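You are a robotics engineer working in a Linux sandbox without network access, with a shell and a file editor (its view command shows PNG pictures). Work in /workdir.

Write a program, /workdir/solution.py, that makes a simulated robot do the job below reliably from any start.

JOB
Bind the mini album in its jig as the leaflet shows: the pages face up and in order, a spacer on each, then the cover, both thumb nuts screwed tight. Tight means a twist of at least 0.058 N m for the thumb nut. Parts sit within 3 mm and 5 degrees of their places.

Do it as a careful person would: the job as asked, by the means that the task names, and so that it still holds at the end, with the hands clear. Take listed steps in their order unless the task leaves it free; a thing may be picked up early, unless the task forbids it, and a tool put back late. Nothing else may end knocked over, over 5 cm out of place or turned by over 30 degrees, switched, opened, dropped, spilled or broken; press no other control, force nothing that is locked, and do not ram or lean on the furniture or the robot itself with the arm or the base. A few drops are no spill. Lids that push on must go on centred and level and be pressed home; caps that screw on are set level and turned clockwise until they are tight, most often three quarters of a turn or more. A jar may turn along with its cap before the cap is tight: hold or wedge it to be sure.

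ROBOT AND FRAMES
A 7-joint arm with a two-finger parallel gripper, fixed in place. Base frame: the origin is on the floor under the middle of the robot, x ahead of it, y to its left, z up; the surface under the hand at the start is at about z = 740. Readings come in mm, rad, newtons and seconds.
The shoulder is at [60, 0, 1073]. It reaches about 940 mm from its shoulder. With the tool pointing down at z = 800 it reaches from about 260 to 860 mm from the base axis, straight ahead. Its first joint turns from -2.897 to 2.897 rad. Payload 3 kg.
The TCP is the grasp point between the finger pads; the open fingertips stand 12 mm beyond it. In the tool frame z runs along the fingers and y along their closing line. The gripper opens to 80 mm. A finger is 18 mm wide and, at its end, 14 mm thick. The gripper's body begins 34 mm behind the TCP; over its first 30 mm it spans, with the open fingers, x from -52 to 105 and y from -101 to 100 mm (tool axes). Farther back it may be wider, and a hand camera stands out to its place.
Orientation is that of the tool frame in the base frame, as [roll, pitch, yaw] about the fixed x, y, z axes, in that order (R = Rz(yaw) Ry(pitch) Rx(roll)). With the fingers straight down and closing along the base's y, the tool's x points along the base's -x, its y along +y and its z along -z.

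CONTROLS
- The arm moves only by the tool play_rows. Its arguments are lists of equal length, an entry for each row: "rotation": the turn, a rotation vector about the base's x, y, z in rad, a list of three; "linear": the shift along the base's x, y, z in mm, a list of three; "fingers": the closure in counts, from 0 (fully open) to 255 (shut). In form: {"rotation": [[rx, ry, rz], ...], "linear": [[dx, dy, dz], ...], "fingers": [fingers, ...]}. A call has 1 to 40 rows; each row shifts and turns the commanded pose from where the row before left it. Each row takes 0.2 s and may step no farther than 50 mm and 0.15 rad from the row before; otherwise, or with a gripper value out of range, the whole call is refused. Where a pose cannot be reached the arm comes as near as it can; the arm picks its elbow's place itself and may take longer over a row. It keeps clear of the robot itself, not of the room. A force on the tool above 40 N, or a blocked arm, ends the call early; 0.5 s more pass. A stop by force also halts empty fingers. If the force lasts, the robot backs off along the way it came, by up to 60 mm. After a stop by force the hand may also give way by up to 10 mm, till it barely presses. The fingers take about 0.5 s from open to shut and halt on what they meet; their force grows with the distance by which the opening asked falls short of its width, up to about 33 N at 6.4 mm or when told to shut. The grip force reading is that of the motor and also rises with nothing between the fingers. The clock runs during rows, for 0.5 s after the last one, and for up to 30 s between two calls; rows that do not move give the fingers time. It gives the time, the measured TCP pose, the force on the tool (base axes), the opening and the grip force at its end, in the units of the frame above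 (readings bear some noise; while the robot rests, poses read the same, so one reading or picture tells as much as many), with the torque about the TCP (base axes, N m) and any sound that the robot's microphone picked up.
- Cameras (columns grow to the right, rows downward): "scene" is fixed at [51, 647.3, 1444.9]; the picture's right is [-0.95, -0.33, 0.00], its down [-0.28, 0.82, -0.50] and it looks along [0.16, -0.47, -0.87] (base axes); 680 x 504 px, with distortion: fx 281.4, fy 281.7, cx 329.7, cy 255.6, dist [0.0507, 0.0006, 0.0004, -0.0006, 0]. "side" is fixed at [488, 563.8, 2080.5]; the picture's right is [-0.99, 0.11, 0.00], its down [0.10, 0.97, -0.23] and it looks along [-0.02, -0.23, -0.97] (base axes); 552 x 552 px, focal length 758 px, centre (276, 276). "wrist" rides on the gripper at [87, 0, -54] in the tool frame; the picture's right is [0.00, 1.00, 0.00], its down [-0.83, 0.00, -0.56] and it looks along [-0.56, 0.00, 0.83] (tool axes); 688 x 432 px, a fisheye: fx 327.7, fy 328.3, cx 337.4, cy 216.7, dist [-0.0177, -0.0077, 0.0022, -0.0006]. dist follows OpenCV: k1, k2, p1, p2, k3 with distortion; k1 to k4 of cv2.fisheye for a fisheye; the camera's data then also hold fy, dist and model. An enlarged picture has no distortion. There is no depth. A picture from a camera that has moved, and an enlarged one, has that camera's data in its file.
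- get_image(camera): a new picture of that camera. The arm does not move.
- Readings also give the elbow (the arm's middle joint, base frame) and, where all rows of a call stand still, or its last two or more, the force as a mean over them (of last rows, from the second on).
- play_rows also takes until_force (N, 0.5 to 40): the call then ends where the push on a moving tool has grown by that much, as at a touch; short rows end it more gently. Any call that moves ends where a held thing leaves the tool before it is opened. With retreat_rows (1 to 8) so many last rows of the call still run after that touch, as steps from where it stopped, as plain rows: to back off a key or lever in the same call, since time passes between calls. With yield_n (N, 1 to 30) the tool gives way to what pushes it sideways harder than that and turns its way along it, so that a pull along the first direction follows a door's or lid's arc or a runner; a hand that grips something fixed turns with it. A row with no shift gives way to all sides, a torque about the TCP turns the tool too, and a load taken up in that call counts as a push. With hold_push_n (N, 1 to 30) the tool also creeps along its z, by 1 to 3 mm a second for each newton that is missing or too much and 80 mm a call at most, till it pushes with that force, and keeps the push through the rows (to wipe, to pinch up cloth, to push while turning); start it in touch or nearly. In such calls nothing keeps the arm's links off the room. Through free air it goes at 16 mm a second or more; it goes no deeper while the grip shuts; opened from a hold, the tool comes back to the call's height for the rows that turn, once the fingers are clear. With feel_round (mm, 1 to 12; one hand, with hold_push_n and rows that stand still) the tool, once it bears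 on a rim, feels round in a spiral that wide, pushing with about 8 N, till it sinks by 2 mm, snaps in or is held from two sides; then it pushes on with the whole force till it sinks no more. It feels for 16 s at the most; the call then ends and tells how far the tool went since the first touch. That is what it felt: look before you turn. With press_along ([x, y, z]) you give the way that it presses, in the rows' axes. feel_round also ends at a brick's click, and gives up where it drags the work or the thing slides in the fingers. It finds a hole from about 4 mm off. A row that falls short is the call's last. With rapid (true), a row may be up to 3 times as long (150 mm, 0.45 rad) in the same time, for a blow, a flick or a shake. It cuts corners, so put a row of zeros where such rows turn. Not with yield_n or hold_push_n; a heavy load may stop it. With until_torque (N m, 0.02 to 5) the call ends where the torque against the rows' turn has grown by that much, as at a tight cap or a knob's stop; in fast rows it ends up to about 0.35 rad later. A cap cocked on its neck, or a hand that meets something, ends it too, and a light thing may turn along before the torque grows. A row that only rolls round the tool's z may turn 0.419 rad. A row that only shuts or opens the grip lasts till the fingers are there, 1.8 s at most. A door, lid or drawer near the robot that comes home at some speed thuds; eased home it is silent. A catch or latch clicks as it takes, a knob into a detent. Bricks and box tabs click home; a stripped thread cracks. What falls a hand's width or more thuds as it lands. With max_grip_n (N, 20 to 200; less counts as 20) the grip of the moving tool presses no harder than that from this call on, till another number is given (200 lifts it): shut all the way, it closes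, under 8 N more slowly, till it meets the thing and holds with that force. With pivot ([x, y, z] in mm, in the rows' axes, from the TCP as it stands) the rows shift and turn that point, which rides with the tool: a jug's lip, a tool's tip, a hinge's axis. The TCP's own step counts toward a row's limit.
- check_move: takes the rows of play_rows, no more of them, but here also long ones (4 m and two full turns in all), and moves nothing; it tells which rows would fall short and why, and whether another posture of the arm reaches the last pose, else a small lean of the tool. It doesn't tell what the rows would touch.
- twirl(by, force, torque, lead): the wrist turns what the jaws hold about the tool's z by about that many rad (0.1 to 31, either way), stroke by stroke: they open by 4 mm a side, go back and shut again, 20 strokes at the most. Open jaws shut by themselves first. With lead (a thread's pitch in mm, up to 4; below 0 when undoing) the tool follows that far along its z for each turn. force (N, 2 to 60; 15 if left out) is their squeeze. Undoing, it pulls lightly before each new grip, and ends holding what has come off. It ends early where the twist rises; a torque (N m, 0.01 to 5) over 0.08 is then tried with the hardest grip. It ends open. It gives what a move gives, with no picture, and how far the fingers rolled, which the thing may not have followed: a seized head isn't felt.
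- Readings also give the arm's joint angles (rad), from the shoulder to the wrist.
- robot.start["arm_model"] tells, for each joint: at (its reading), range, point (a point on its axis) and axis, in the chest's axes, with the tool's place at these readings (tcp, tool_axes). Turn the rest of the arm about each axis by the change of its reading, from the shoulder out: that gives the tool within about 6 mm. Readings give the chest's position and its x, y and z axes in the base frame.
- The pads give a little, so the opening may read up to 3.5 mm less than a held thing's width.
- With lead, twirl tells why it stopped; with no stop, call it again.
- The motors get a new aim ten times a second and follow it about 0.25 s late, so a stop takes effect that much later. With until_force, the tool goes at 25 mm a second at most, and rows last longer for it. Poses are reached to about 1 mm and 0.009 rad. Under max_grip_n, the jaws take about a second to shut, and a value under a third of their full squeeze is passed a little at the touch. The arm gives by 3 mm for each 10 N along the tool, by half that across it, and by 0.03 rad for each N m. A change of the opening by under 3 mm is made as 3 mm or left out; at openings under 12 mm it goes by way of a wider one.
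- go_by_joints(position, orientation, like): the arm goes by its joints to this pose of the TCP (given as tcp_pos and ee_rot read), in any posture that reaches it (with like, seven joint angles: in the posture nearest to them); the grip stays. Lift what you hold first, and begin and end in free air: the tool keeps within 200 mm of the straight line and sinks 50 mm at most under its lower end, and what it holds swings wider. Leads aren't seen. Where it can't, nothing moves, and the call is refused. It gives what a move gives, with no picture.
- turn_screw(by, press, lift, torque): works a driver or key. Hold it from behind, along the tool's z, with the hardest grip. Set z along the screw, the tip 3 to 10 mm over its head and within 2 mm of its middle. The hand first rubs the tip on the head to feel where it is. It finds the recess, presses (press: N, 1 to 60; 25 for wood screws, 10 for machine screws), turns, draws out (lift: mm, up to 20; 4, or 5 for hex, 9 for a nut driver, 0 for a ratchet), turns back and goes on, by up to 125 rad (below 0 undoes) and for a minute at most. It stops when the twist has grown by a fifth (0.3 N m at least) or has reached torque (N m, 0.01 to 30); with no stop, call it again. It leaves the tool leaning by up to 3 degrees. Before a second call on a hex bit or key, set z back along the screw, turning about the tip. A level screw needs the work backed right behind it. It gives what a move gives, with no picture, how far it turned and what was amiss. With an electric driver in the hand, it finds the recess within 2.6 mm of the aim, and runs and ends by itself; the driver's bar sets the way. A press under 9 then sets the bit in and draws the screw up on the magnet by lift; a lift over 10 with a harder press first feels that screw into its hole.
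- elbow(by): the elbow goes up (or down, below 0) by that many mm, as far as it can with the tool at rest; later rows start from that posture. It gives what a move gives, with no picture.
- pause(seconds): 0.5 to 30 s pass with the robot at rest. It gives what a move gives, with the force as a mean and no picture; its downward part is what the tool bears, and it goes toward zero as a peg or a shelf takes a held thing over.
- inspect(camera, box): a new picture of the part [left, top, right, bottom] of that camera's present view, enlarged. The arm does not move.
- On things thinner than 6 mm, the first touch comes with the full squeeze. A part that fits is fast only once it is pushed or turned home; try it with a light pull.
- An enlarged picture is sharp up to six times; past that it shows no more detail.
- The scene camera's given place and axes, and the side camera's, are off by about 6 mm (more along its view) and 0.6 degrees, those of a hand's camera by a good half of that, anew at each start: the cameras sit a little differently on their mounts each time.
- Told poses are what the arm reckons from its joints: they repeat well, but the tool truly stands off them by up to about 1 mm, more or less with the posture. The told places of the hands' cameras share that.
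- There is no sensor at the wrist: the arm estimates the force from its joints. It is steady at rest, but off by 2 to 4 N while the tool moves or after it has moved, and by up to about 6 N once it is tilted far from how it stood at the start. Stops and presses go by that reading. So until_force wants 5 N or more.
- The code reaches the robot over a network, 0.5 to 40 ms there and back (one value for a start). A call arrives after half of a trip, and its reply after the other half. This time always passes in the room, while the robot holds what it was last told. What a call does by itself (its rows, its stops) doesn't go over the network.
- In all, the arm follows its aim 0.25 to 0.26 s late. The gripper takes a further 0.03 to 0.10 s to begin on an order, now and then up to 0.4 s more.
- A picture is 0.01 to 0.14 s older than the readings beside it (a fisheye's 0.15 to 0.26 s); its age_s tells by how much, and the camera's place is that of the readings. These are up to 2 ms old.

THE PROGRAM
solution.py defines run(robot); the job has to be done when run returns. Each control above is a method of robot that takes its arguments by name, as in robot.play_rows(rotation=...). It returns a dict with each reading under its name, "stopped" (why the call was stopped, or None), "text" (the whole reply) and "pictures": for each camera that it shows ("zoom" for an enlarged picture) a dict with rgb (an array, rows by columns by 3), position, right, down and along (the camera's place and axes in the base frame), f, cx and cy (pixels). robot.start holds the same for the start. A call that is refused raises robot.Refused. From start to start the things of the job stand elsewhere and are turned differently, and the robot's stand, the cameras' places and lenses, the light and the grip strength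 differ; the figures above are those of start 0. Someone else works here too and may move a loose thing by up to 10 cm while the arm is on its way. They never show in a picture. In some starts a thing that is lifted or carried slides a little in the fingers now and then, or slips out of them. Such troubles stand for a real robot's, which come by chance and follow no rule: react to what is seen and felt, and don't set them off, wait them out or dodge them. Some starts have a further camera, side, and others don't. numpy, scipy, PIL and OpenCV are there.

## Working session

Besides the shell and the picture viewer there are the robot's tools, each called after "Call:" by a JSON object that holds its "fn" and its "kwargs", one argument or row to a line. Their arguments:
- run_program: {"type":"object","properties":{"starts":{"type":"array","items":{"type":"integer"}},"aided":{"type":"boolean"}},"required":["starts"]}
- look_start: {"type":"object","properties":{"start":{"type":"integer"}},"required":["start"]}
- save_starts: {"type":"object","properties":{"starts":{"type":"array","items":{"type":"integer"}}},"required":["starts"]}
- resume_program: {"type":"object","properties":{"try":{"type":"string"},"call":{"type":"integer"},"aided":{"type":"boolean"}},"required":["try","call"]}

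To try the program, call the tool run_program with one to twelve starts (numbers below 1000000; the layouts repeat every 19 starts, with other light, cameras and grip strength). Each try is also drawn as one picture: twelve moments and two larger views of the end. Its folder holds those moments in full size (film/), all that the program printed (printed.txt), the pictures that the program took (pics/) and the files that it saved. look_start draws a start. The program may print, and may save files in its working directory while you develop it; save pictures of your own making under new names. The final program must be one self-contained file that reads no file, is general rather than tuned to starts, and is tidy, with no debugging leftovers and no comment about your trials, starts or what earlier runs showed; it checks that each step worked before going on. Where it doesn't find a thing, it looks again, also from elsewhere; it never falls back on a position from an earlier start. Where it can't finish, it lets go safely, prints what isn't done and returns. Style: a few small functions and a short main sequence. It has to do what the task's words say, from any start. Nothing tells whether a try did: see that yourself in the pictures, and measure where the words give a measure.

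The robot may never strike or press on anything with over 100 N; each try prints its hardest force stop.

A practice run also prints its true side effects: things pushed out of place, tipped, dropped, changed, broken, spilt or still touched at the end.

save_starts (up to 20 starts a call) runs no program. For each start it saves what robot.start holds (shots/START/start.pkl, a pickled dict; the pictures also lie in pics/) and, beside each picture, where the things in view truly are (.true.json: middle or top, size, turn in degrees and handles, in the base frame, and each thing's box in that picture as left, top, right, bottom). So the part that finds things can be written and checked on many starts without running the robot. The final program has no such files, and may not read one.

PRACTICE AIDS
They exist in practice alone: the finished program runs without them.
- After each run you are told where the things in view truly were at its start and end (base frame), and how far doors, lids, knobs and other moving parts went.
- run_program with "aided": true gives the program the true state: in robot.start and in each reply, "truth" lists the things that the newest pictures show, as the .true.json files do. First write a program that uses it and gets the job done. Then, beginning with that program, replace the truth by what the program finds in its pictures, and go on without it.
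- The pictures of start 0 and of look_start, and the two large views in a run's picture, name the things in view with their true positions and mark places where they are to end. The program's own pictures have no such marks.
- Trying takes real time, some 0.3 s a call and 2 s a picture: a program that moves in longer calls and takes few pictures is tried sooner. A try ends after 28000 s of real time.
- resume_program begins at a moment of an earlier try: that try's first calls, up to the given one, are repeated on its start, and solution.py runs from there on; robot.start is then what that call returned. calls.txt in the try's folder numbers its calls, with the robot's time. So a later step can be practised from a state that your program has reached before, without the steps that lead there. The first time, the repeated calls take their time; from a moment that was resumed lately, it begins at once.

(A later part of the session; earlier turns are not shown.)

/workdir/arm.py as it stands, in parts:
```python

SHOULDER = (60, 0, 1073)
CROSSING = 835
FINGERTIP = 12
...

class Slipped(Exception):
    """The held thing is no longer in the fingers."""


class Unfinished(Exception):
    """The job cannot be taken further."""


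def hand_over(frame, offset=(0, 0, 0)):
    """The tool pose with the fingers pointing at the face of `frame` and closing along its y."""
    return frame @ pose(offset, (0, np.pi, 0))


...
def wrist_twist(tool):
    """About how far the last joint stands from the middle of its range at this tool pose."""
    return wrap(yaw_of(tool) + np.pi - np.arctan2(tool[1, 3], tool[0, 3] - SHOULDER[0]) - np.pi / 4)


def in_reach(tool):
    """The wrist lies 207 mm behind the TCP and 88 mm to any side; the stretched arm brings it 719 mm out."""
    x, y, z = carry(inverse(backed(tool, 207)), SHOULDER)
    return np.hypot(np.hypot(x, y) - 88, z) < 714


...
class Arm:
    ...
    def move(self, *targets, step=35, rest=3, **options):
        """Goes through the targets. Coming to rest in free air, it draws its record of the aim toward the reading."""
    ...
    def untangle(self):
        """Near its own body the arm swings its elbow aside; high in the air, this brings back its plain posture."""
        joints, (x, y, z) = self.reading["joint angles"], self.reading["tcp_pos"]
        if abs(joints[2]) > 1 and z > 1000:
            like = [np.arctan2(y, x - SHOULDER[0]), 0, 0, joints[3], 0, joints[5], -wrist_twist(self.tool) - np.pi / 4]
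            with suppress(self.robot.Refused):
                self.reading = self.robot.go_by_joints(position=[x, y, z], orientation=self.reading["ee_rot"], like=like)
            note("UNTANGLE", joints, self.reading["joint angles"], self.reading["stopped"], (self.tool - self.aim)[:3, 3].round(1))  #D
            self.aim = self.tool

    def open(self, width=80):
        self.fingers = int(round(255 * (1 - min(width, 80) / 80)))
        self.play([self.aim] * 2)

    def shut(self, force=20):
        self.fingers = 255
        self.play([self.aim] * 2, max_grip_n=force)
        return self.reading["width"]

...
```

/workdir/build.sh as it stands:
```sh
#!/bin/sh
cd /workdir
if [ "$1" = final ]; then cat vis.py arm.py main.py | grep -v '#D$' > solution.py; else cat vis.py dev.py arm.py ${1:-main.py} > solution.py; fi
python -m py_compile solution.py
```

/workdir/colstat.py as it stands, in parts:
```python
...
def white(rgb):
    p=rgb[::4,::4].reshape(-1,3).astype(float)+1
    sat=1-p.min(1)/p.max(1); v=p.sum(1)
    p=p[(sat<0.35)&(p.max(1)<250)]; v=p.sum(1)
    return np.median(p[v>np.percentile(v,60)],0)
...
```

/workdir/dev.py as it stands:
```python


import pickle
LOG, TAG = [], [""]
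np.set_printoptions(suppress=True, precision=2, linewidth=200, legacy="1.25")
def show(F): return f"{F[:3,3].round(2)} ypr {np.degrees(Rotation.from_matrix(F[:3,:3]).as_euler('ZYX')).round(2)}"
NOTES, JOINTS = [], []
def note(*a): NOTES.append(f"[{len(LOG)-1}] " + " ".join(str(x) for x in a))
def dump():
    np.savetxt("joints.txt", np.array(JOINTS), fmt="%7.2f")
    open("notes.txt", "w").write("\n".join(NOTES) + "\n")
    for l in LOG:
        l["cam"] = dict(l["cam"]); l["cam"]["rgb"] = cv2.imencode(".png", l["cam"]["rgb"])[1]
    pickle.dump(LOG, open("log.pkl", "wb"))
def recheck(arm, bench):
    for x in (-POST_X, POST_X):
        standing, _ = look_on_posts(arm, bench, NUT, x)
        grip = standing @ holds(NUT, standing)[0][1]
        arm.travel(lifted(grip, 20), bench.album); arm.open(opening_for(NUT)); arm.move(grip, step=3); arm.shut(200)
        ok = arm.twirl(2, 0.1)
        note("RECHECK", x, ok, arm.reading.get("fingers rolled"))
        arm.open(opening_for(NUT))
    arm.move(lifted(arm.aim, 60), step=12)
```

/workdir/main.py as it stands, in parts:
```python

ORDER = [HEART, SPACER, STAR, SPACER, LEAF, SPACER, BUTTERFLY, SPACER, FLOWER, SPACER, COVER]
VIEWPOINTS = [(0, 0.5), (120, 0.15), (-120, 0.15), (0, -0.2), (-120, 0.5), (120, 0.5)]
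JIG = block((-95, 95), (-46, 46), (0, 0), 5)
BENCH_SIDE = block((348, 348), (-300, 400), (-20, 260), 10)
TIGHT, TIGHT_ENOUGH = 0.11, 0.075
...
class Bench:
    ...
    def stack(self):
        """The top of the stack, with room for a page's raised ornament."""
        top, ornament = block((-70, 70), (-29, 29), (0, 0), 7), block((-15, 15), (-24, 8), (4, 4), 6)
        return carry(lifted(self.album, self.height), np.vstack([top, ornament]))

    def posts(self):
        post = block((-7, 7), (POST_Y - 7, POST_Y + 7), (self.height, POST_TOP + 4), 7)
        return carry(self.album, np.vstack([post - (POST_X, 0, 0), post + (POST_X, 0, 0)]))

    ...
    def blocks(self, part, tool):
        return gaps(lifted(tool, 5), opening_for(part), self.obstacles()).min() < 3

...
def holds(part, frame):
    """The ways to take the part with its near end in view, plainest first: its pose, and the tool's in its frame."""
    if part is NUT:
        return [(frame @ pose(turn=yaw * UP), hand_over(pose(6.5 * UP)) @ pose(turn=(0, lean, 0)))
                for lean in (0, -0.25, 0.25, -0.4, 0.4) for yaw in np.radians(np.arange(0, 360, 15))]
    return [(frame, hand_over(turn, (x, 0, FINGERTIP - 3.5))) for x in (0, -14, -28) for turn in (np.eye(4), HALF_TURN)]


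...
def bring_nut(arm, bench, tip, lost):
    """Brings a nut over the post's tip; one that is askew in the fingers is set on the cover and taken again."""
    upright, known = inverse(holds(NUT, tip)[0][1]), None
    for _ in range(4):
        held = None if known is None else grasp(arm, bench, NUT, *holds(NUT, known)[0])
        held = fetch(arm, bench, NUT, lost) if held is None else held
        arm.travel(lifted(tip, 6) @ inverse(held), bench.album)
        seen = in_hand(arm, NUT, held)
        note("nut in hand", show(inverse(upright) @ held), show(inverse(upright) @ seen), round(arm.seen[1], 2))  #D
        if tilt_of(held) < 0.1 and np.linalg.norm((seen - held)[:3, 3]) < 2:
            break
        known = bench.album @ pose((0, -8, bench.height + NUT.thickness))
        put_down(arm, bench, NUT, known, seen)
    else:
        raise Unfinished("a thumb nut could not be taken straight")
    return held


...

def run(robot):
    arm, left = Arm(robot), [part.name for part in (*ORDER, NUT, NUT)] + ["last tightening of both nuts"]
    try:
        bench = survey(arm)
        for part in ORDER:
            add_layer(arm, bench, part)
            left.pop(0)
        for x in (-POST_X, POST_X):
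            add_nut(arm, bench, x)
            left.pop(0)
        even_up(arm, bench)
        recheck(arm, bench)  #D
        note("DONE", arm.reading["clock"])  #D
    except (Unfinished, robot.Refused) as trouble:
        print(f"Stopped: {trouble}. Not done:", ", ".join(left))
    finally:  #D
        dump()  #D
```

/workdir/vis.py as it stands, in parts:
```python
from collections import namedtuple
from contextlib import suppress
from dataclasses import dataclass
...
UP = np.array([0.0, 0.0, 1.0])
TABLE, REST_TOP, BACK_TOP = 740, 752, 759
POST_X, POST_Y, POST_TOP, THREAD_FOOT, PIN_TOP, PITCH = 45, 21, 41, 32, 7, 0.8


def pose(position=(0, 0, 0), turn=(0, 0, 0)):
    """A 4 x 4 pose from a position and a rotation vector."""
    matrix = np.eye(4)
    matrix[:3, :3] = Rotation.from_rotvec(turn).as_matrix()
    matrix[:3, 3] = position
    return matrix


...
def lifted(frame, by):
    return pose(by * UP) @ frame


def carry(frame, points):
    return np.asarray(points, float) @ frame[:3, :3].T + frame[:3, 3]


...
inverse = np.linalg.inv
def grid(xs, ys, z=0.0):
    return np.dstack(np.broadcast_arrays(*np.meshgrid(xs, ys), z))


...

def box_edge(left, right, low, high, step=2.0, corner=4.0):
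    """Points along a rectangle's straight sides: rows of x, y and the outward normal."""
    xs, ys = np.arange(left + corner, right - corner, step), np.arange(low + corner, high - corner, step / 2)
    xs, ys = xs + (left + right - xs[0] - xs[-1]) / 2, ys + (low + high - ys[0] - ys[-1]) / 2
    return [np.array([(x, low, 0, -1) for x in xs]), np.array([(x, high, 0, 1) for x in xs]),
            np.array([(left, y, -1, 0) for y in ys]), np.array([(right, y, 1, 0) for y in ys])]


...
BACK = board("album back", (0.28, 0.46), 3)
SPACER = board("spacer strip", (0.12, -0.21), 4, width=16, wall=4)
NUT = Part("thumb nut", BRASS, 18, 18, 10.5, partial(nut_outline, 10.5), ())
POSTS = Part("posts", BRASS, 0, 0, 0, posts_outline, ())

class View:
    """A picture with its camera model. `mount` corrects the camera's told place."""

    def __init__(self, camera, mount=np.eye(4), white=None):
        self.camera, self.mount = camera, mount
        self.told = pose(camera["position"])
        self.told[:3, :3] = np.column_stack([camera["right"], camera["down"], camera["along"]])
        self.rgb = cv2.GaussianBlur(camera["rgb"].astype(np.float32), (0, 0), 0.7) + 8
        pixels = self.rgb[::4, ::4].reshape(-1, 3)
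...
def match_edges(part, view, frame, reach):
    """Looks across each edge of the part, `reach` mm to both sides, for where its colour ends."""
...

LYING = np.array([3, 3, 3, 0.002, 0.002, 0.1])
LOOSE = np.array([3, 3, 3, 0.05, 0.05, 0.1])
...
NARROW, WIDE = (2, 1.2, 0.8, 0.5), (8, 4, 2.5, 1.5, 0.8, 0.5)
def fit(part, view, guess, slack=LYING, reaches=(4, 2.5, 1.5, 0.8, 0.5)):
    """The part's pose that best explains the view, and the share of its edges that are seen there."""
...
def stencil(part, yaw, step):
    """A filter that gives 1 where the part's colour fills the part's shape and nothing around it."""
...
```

```bash
cd /workdir; ./build.sh final; wc -l solution.py; awk 'length>120{print FILENAME": "FNR": "length}' solution.py; cat vis.py arm.py main.py | grep -v '#D$' | awk 'length>120'; python - <<'EOF'
import ast,collections
src=open('/workdir/solution.py').read(); t=ast.parse(src)
defs=set()
for n in ast.walk(t):
    if isinstance(n,(ast.FunctionDef,ast.ClassDef)): defs.add(n.name)
    if isinstance(n,ast.Name) and isinstance(n.ctx,ast.Store): defs.add(n.id)
    if isinstance(n,ast.alias): defs.add(n.asname or n.name)
    if isinstance(n,ast.arg): defs.add(n.arg)
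used={n.id for n in ast.walk(t) if isinstance(n,ast.Name) and isinstance(n.ctx,ast.Load)}|{n.attr for n in ast.walk(t) if isinstance(n,ast.Attribute)}
print("unused",defs-used)
EOF
```

```text
896 solution.py
solution.py: 167: 121
solution.py: 261: 123
solution.py: 301: 121
solution.py: 358: 121
solution.py: 493: 121
solution.py: 524: 122
solution.py: 549: 123
solution.py: 639: 121
solution.py: 640: 135
solution.py: 677: 129
solution.py: 733: 123
        colours = cv2.remap(self.rgb, pixels.astype(np.float32), None, cv2.INTER_LINEAR, borderValue=self.white.tolist())
    return [np.concatenate(pair) for pair in zip(match_edges(BACK, view, back, 0.5), match_edges(POSTS, view, posts, 0.5))]
    scores = np.array([cv2.filter2D(like, -1, stencil(part, yaw, step), borderType=cv2.BORDER_CONSTANT) for yaw in yaws])
    layers = [grid(np.linspace(left - 5, right + 5, 50), np.arange(-20, 300, 8), depth) for depth in range(3, -120, -28)]
                self.reading = self.robot.go_by_joints(position=[x, y, z], orientation=self.reading["ee_rot"], like=like)
HELIX = [pose((1.5 * np.cos(angle), 1.5 * np.sin(angle), 4 - angle / 1.5 / np.pi)) for angle in np.arange(25) * np.pi / 4]
        return np.vstack([self.leaflet, self.stack(), self.posts(), carry(self.album, JIG), carry(self.album, BENCH_SIDE)])
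    tried = sum(np.linalg.norm((tool - other)[:3, 3]) < 10 and abs(tool - other)[:3, :3].max() < 0.3 for other in failed)
    return crowding + awkward + 3 * (tried + bench.blocks(part, tool)) + 5 * (abs(wrist_twist(tool)) > 2.7) + 20 * (not in_reach(tool))
    if np.linalg.norm((arm.tool - grip)[:3, 3]) < 2.7 and abs(arm.shut(200 if part in (SPACER, NUT) else 20) - part.width) < 3.5:
    (near, near_share), (far, far_share) = (fit(part, view, arm.tool @ held, slack, reaches) for reaches in (NARROW, WIDE))
unused {'run', '_', 'upright', '__init__'}
```

View /workdir/runs/027_start132/film.png

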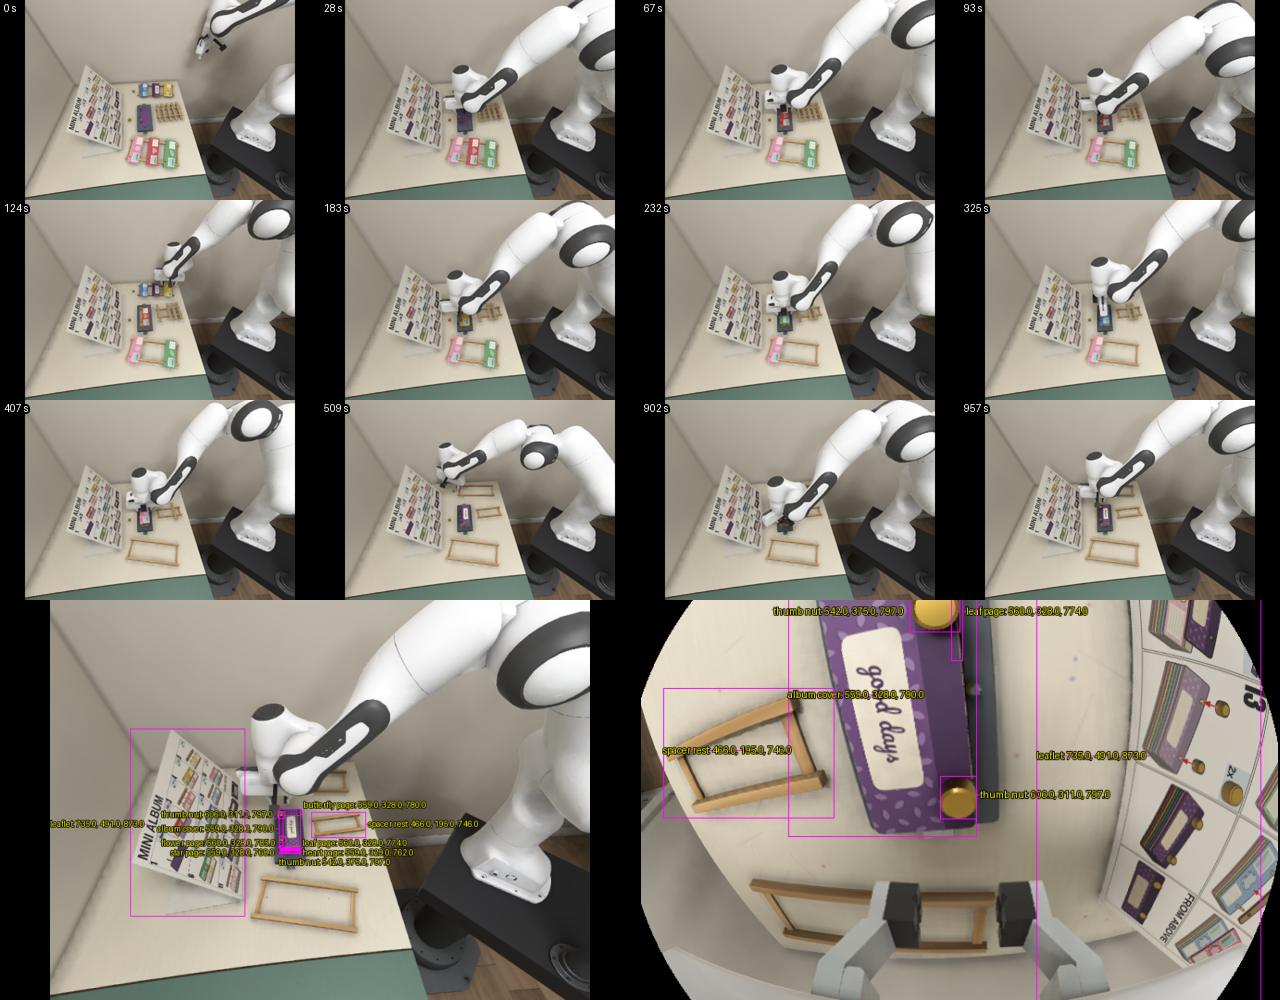

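```bash
cd /workdir; python - <<'EOF'
def sub(f, pairs):
    s=open(f).read()
    for a,b in pairs:
        assert s.count(a)==1,(f,a,s.count(a))
        s=s.replace(a,b)
    open(f,'w').write(s)

sub('vis.py',[
('from collections import namedtuple\n','''"""Binds the mini album: five pages with a spacer on each, the cover, and two thumb nuts screwed tight.

Parts are found by their colour and outline in the wrist camera, which is first calibrated on the album back.
Poses are 4 x 4 matrices in the base frame, in mm.
"""
from collections import namedtuple
'''),
('''TABLE, REST_TOP, BACK_TOP = 740, 752, 759
POST_X, POST_Y, POST_TOP, THREAD_FOOT, PIN_TOP, PITCH = 45, 21, 41, 32, 7, 0.8

''','''TABLE = 740
REST_TOP, BACK_TOP = TABLE + 12, TABLE + 19
# The posts and the jig's pins, measured from the middle of the album back's top face.
POST_X, POST_Y, POST_TOP, THREAD_FOOT, PIN_TOP, PITCH = 45, 21, 41, 32, 7, 0.8


# ---- Geometry ----
'''),
('def box_edge(','# ---- The shapes and colours of the parts ----\n\ndef box_edge('),
('class View:','# ---- Seeing ----\n\nclass View:'),
('''        colours = cv2.remap(self.rgb, pixels.astype(np.float32), None, cv2.INTER_LINEAR, borderValue=self.white.tolist())
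''','''        colours = cv2.remap(self.rgb, np.float32(pixels), None, cv2.INTER_LINEAR, borderValue=self.white.tolist())
'''),
('LYING = np.array','# How far a fit may stray from its guess: along x, y and z in mm, and about them in rad.\nLYING = np.array'),
('''    return [np.concatenate(pair) for pair in zip(match_edges(BACK, view, back, 0.5), match_edges(POSTS, view, posts, 0.5))]
''','''    matches = match_edges(BACK, view, back, 0.5), match_edges(POSTS, view, posts, 0.5)
    return [np.concatenate(pair) for pair in zip(*matches)]
'''),
('''    scores = np.array([cv2.filter2D(like, -1, stencil(part, yaw, step), borderType=cv2.BORDER_CONSTANT) for yaw in yaws])
''','''    stencils = (stencil(part, yaw, step) for yaw in yaws)
    scores = np.array([cv2.filter2D(like, -1, shape, borderType=cv2.BORDER_CONSTANT) for shape in stencils])
'''),
('''    layers = [grid(np.linspace(left - 5, right + 5, 50), np.arange(-20, 300, 8), depth) for depth in range(3, -120, -28)]
''','''    layers = [grid(np.linspace(left - 5, right + 5, 50), np.arange(-20, 300, 8), z) for z in range(3, -120, -28)]
'''),
])
sub('arm.py',[
('SHOULDER = (60','# ---- Moving ----\n\nSHOULDER = (60'),
('''class Slipped(Exception):
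    """The held thing is no longer in the fingers."""


class Unfinished(Exception):
    """The job cannot be taken further."""
''','''class Unfinished(Exception):
    """The job cannot be taken further."""


class Slipped(Unfinished):
    def __str__(self):
        return "a part slipped out of the fingers"
'''),
('''        joints, (x, y, z) = self.reading["joint angles"], self.reading["tcp_pos"]
''','''        joints, (x, y, z), angles = (self.reading[name] for name in ("joint angles", "tcp_pos", "ee_rot"))
'''),
('orientation=self.reading["ee_rot"], like','orientation=angles, like'),
])
sub('main.py',[
('ORDER = [','# ---- The job ----\n\nORDER = ['),
('BENCH_SIDE = block','SIDE_WALL = block'),
('''HELIX = [pose((1.5 * np.cos(angle), 1.5 * np.sin(angle), 4 - angle / 1.5 / np.pi)) for angle in np.arange(25) * np.pi / 4]
''','''HELIX = [pose((1.5 * np.cos(k * np.pi / 4), 1.5 * np.sin(k * np.pi / 4), 4 - k / 6)) for k in range(25)]
'''),
('''        return np.vstack([self.leaflet, self.stack(), self.posts(), carry(self.album, JIG), carry(self.album, BENCH_SIDE)])
''','''        return np.vstack([self.leaflet, self.stack(), self.posts(), carry(self.album, np.vstack([JIG, SIDE_WALL]))])
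'''),
('''    tried = sum(np.linalg.norm((tool - other)[:3, 3]) < 10 and abs(tool - other)[:3, :3].max() < 0.3 for other in failed)
    return crowding + awkward + 3 * (tried + bench.blocks(part, tool)) + 5 * (abs(wrist_twist(tool)) > 2.7) + 20 * (not in_reach(tool))
''','''    tried = sum(np.linalg.norm((tool - old)[:3, 3]) < 10 and abs(tool - old)[:3, :3].max() < 0.3 for old in failed)
    strained = 5 * (abs(wrist_twist(tool)) > 2.7) + 20 * (not in_reach(tool))
    return crowding + awkward + strained + 3 * (tried + bench.blocks(part, tool))
'''),
('''    if np.linalg.norm((arm.tool - grip)[:3, 3]) < 2.7 and abs(arm.shut(200 if part in (SPACER, NUT) else 20) - part.width) < 3.5:
''','''    force = 200 if part in (SPACER, NUT) else 20
    if np.linalg.norm((arm.tool - grip)[:3, 3]) < 2.7 and abs(arm.shut(force) - part.width) < 3.5:
'''),
('''    (near, near_share), (far, far_share) = (fit(part, view, arm.tool @ held, slack, reaches) for reaches in (NARROW, WIDE))
''','''    near, near_share = fit(part, view, arm.tool @ held, slack, NARROW)
    far, far_share = fit(part, view, arm.tool @ held, slack, WIDE)
'''),
('''    upright, known = inverse(holds(NUT, tip)[0][1]), None
''','''    known = None
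    upright = inverse(holds(NUT, tip)[0][1])  #D
'''),
('''def run(robot):
''','''def stand_clear(arm):
    """Lowers what the fingers still hold until it touches, lets go and raises the hand."""
    with suppress(Slipped, arm.robot.Refused):
        if arm.fingers == 255:
            arm.move(lifted(arm.aim, TABLE + FINGERTIP - arm.aim[2, 3]), step=3, until_force=6)
    with suppress(Slipped, arm.robot.Refused):
        arm.open(arm.reading["width"] + 8)
        arm.move(lifted(arm.aim, 60), step=12)


def run(robot):
'''),
('''        recheck(arm, bench)  #D
''',''),
('''        print(f"Stopped''','''        stand_clear(arm)
        print(f"Stopped'''),
])
EOF
./build.sh final; awk 'length>120' solution.py; sed -n 1,30p solution.py; grep -n "^# ----" -B3 -A3 solution.py | sed -n 1,60p; ./build.sh
```

```text
"""Binds the mini album: five pages with a spacer on each, the cover, and two thumb nuts screwed tight.

Parts are found by their colour and outline in the wrist camera, which is first calibrated on the album back.
Poses are 4 x 4 matrices in the base frame, in mm.
"""
from collections import namedtuple
from contextlib import suppress
from dataclasses import dataclass
from functools import partial

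import cv2
import numpy as np
from scipy.ndimage import gaussian_filter1d
from scipy.optimize import least_squares
from scipy.spatial.transform import Rotation

UP = np.array([0.0, 0.0, 1.0])
TABLE = 740
REST_TOP, BACK_TOP = TABLE + 12, TABLE + 19
# The posts and the jig's pins, measured from the middle of the album back's top face.
POST_X, POST_Y, POST_TOP, THREAD_FOOT, PIN_TOP, PITCH = 45, 21, 41, 32, 7, 0.8


# ---- Geometry ----

def pose(position=(0, 0, 0), turn=(0, 0, 0)):
    """A 4 x 4 pose from a position and a rotation vector."""
    matrix = np.eye(4)
    matrix[:3, :3] = Rotation.from_rotvec(turn).as_matrix()
    matrix[:3, 3] = position
21-POST_X, POST_Y, POST_TOP, THREAD_FOOT, PIN_TOP, PITCH = 45, 21, 41, 32, 7, 0.8
22-
23-
24:# ---- Geometry ----
25-
26-def pose(position=(0, 0, 0), turn=(0, 0, 0)):
27-    """A 4 x 4 pose from a position and a rotation vector."""
--
68-    return np.stack(np.meshgrid(*ticks), -1).reshape(-1, 3)
69-
70-
71:# ---- The shapes and colours of the parts ----
72-
73-def box_edge(left, right, low, high, step=2.0, corner=4.0):
74-    """Points along a rectangle's straight sides: rows of x, y and the outward normal."""
--
141-POSTS = Part("posts", BRASS, 0, 0, 0, posts_outline, ())
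142-
143-
144:# ---- Seeing ----
145-
146-class View:
147-    """A picture with its camera model. `mount` corrects the camera's told place."""
--
375-    return carry(album @ sheet(best), layers).reshape(-1, 3)
376-
377-
378:# ---- Moving ----
379-
380-SHOULDER = (60, 0, 1073)
381-CROSSING = 835
--
534-        return View(reply["pictures"]["zoom" if box else "wrist"], self.mount, self.white)
535-
536-
537:# ---- The job ----
538-
539-ORDER = [HEART, SPACER, STAR, SPACER, LEAF, SPACER, BUTTERFLY, SPACER, FLOWER, SPACER, COVER]
540-VIEWPOINTS = [(0, 0.5), (120, 0.15), (-120, 0.15), (0, -0.2), (-120, 0.5), (120, 0.5)]
```

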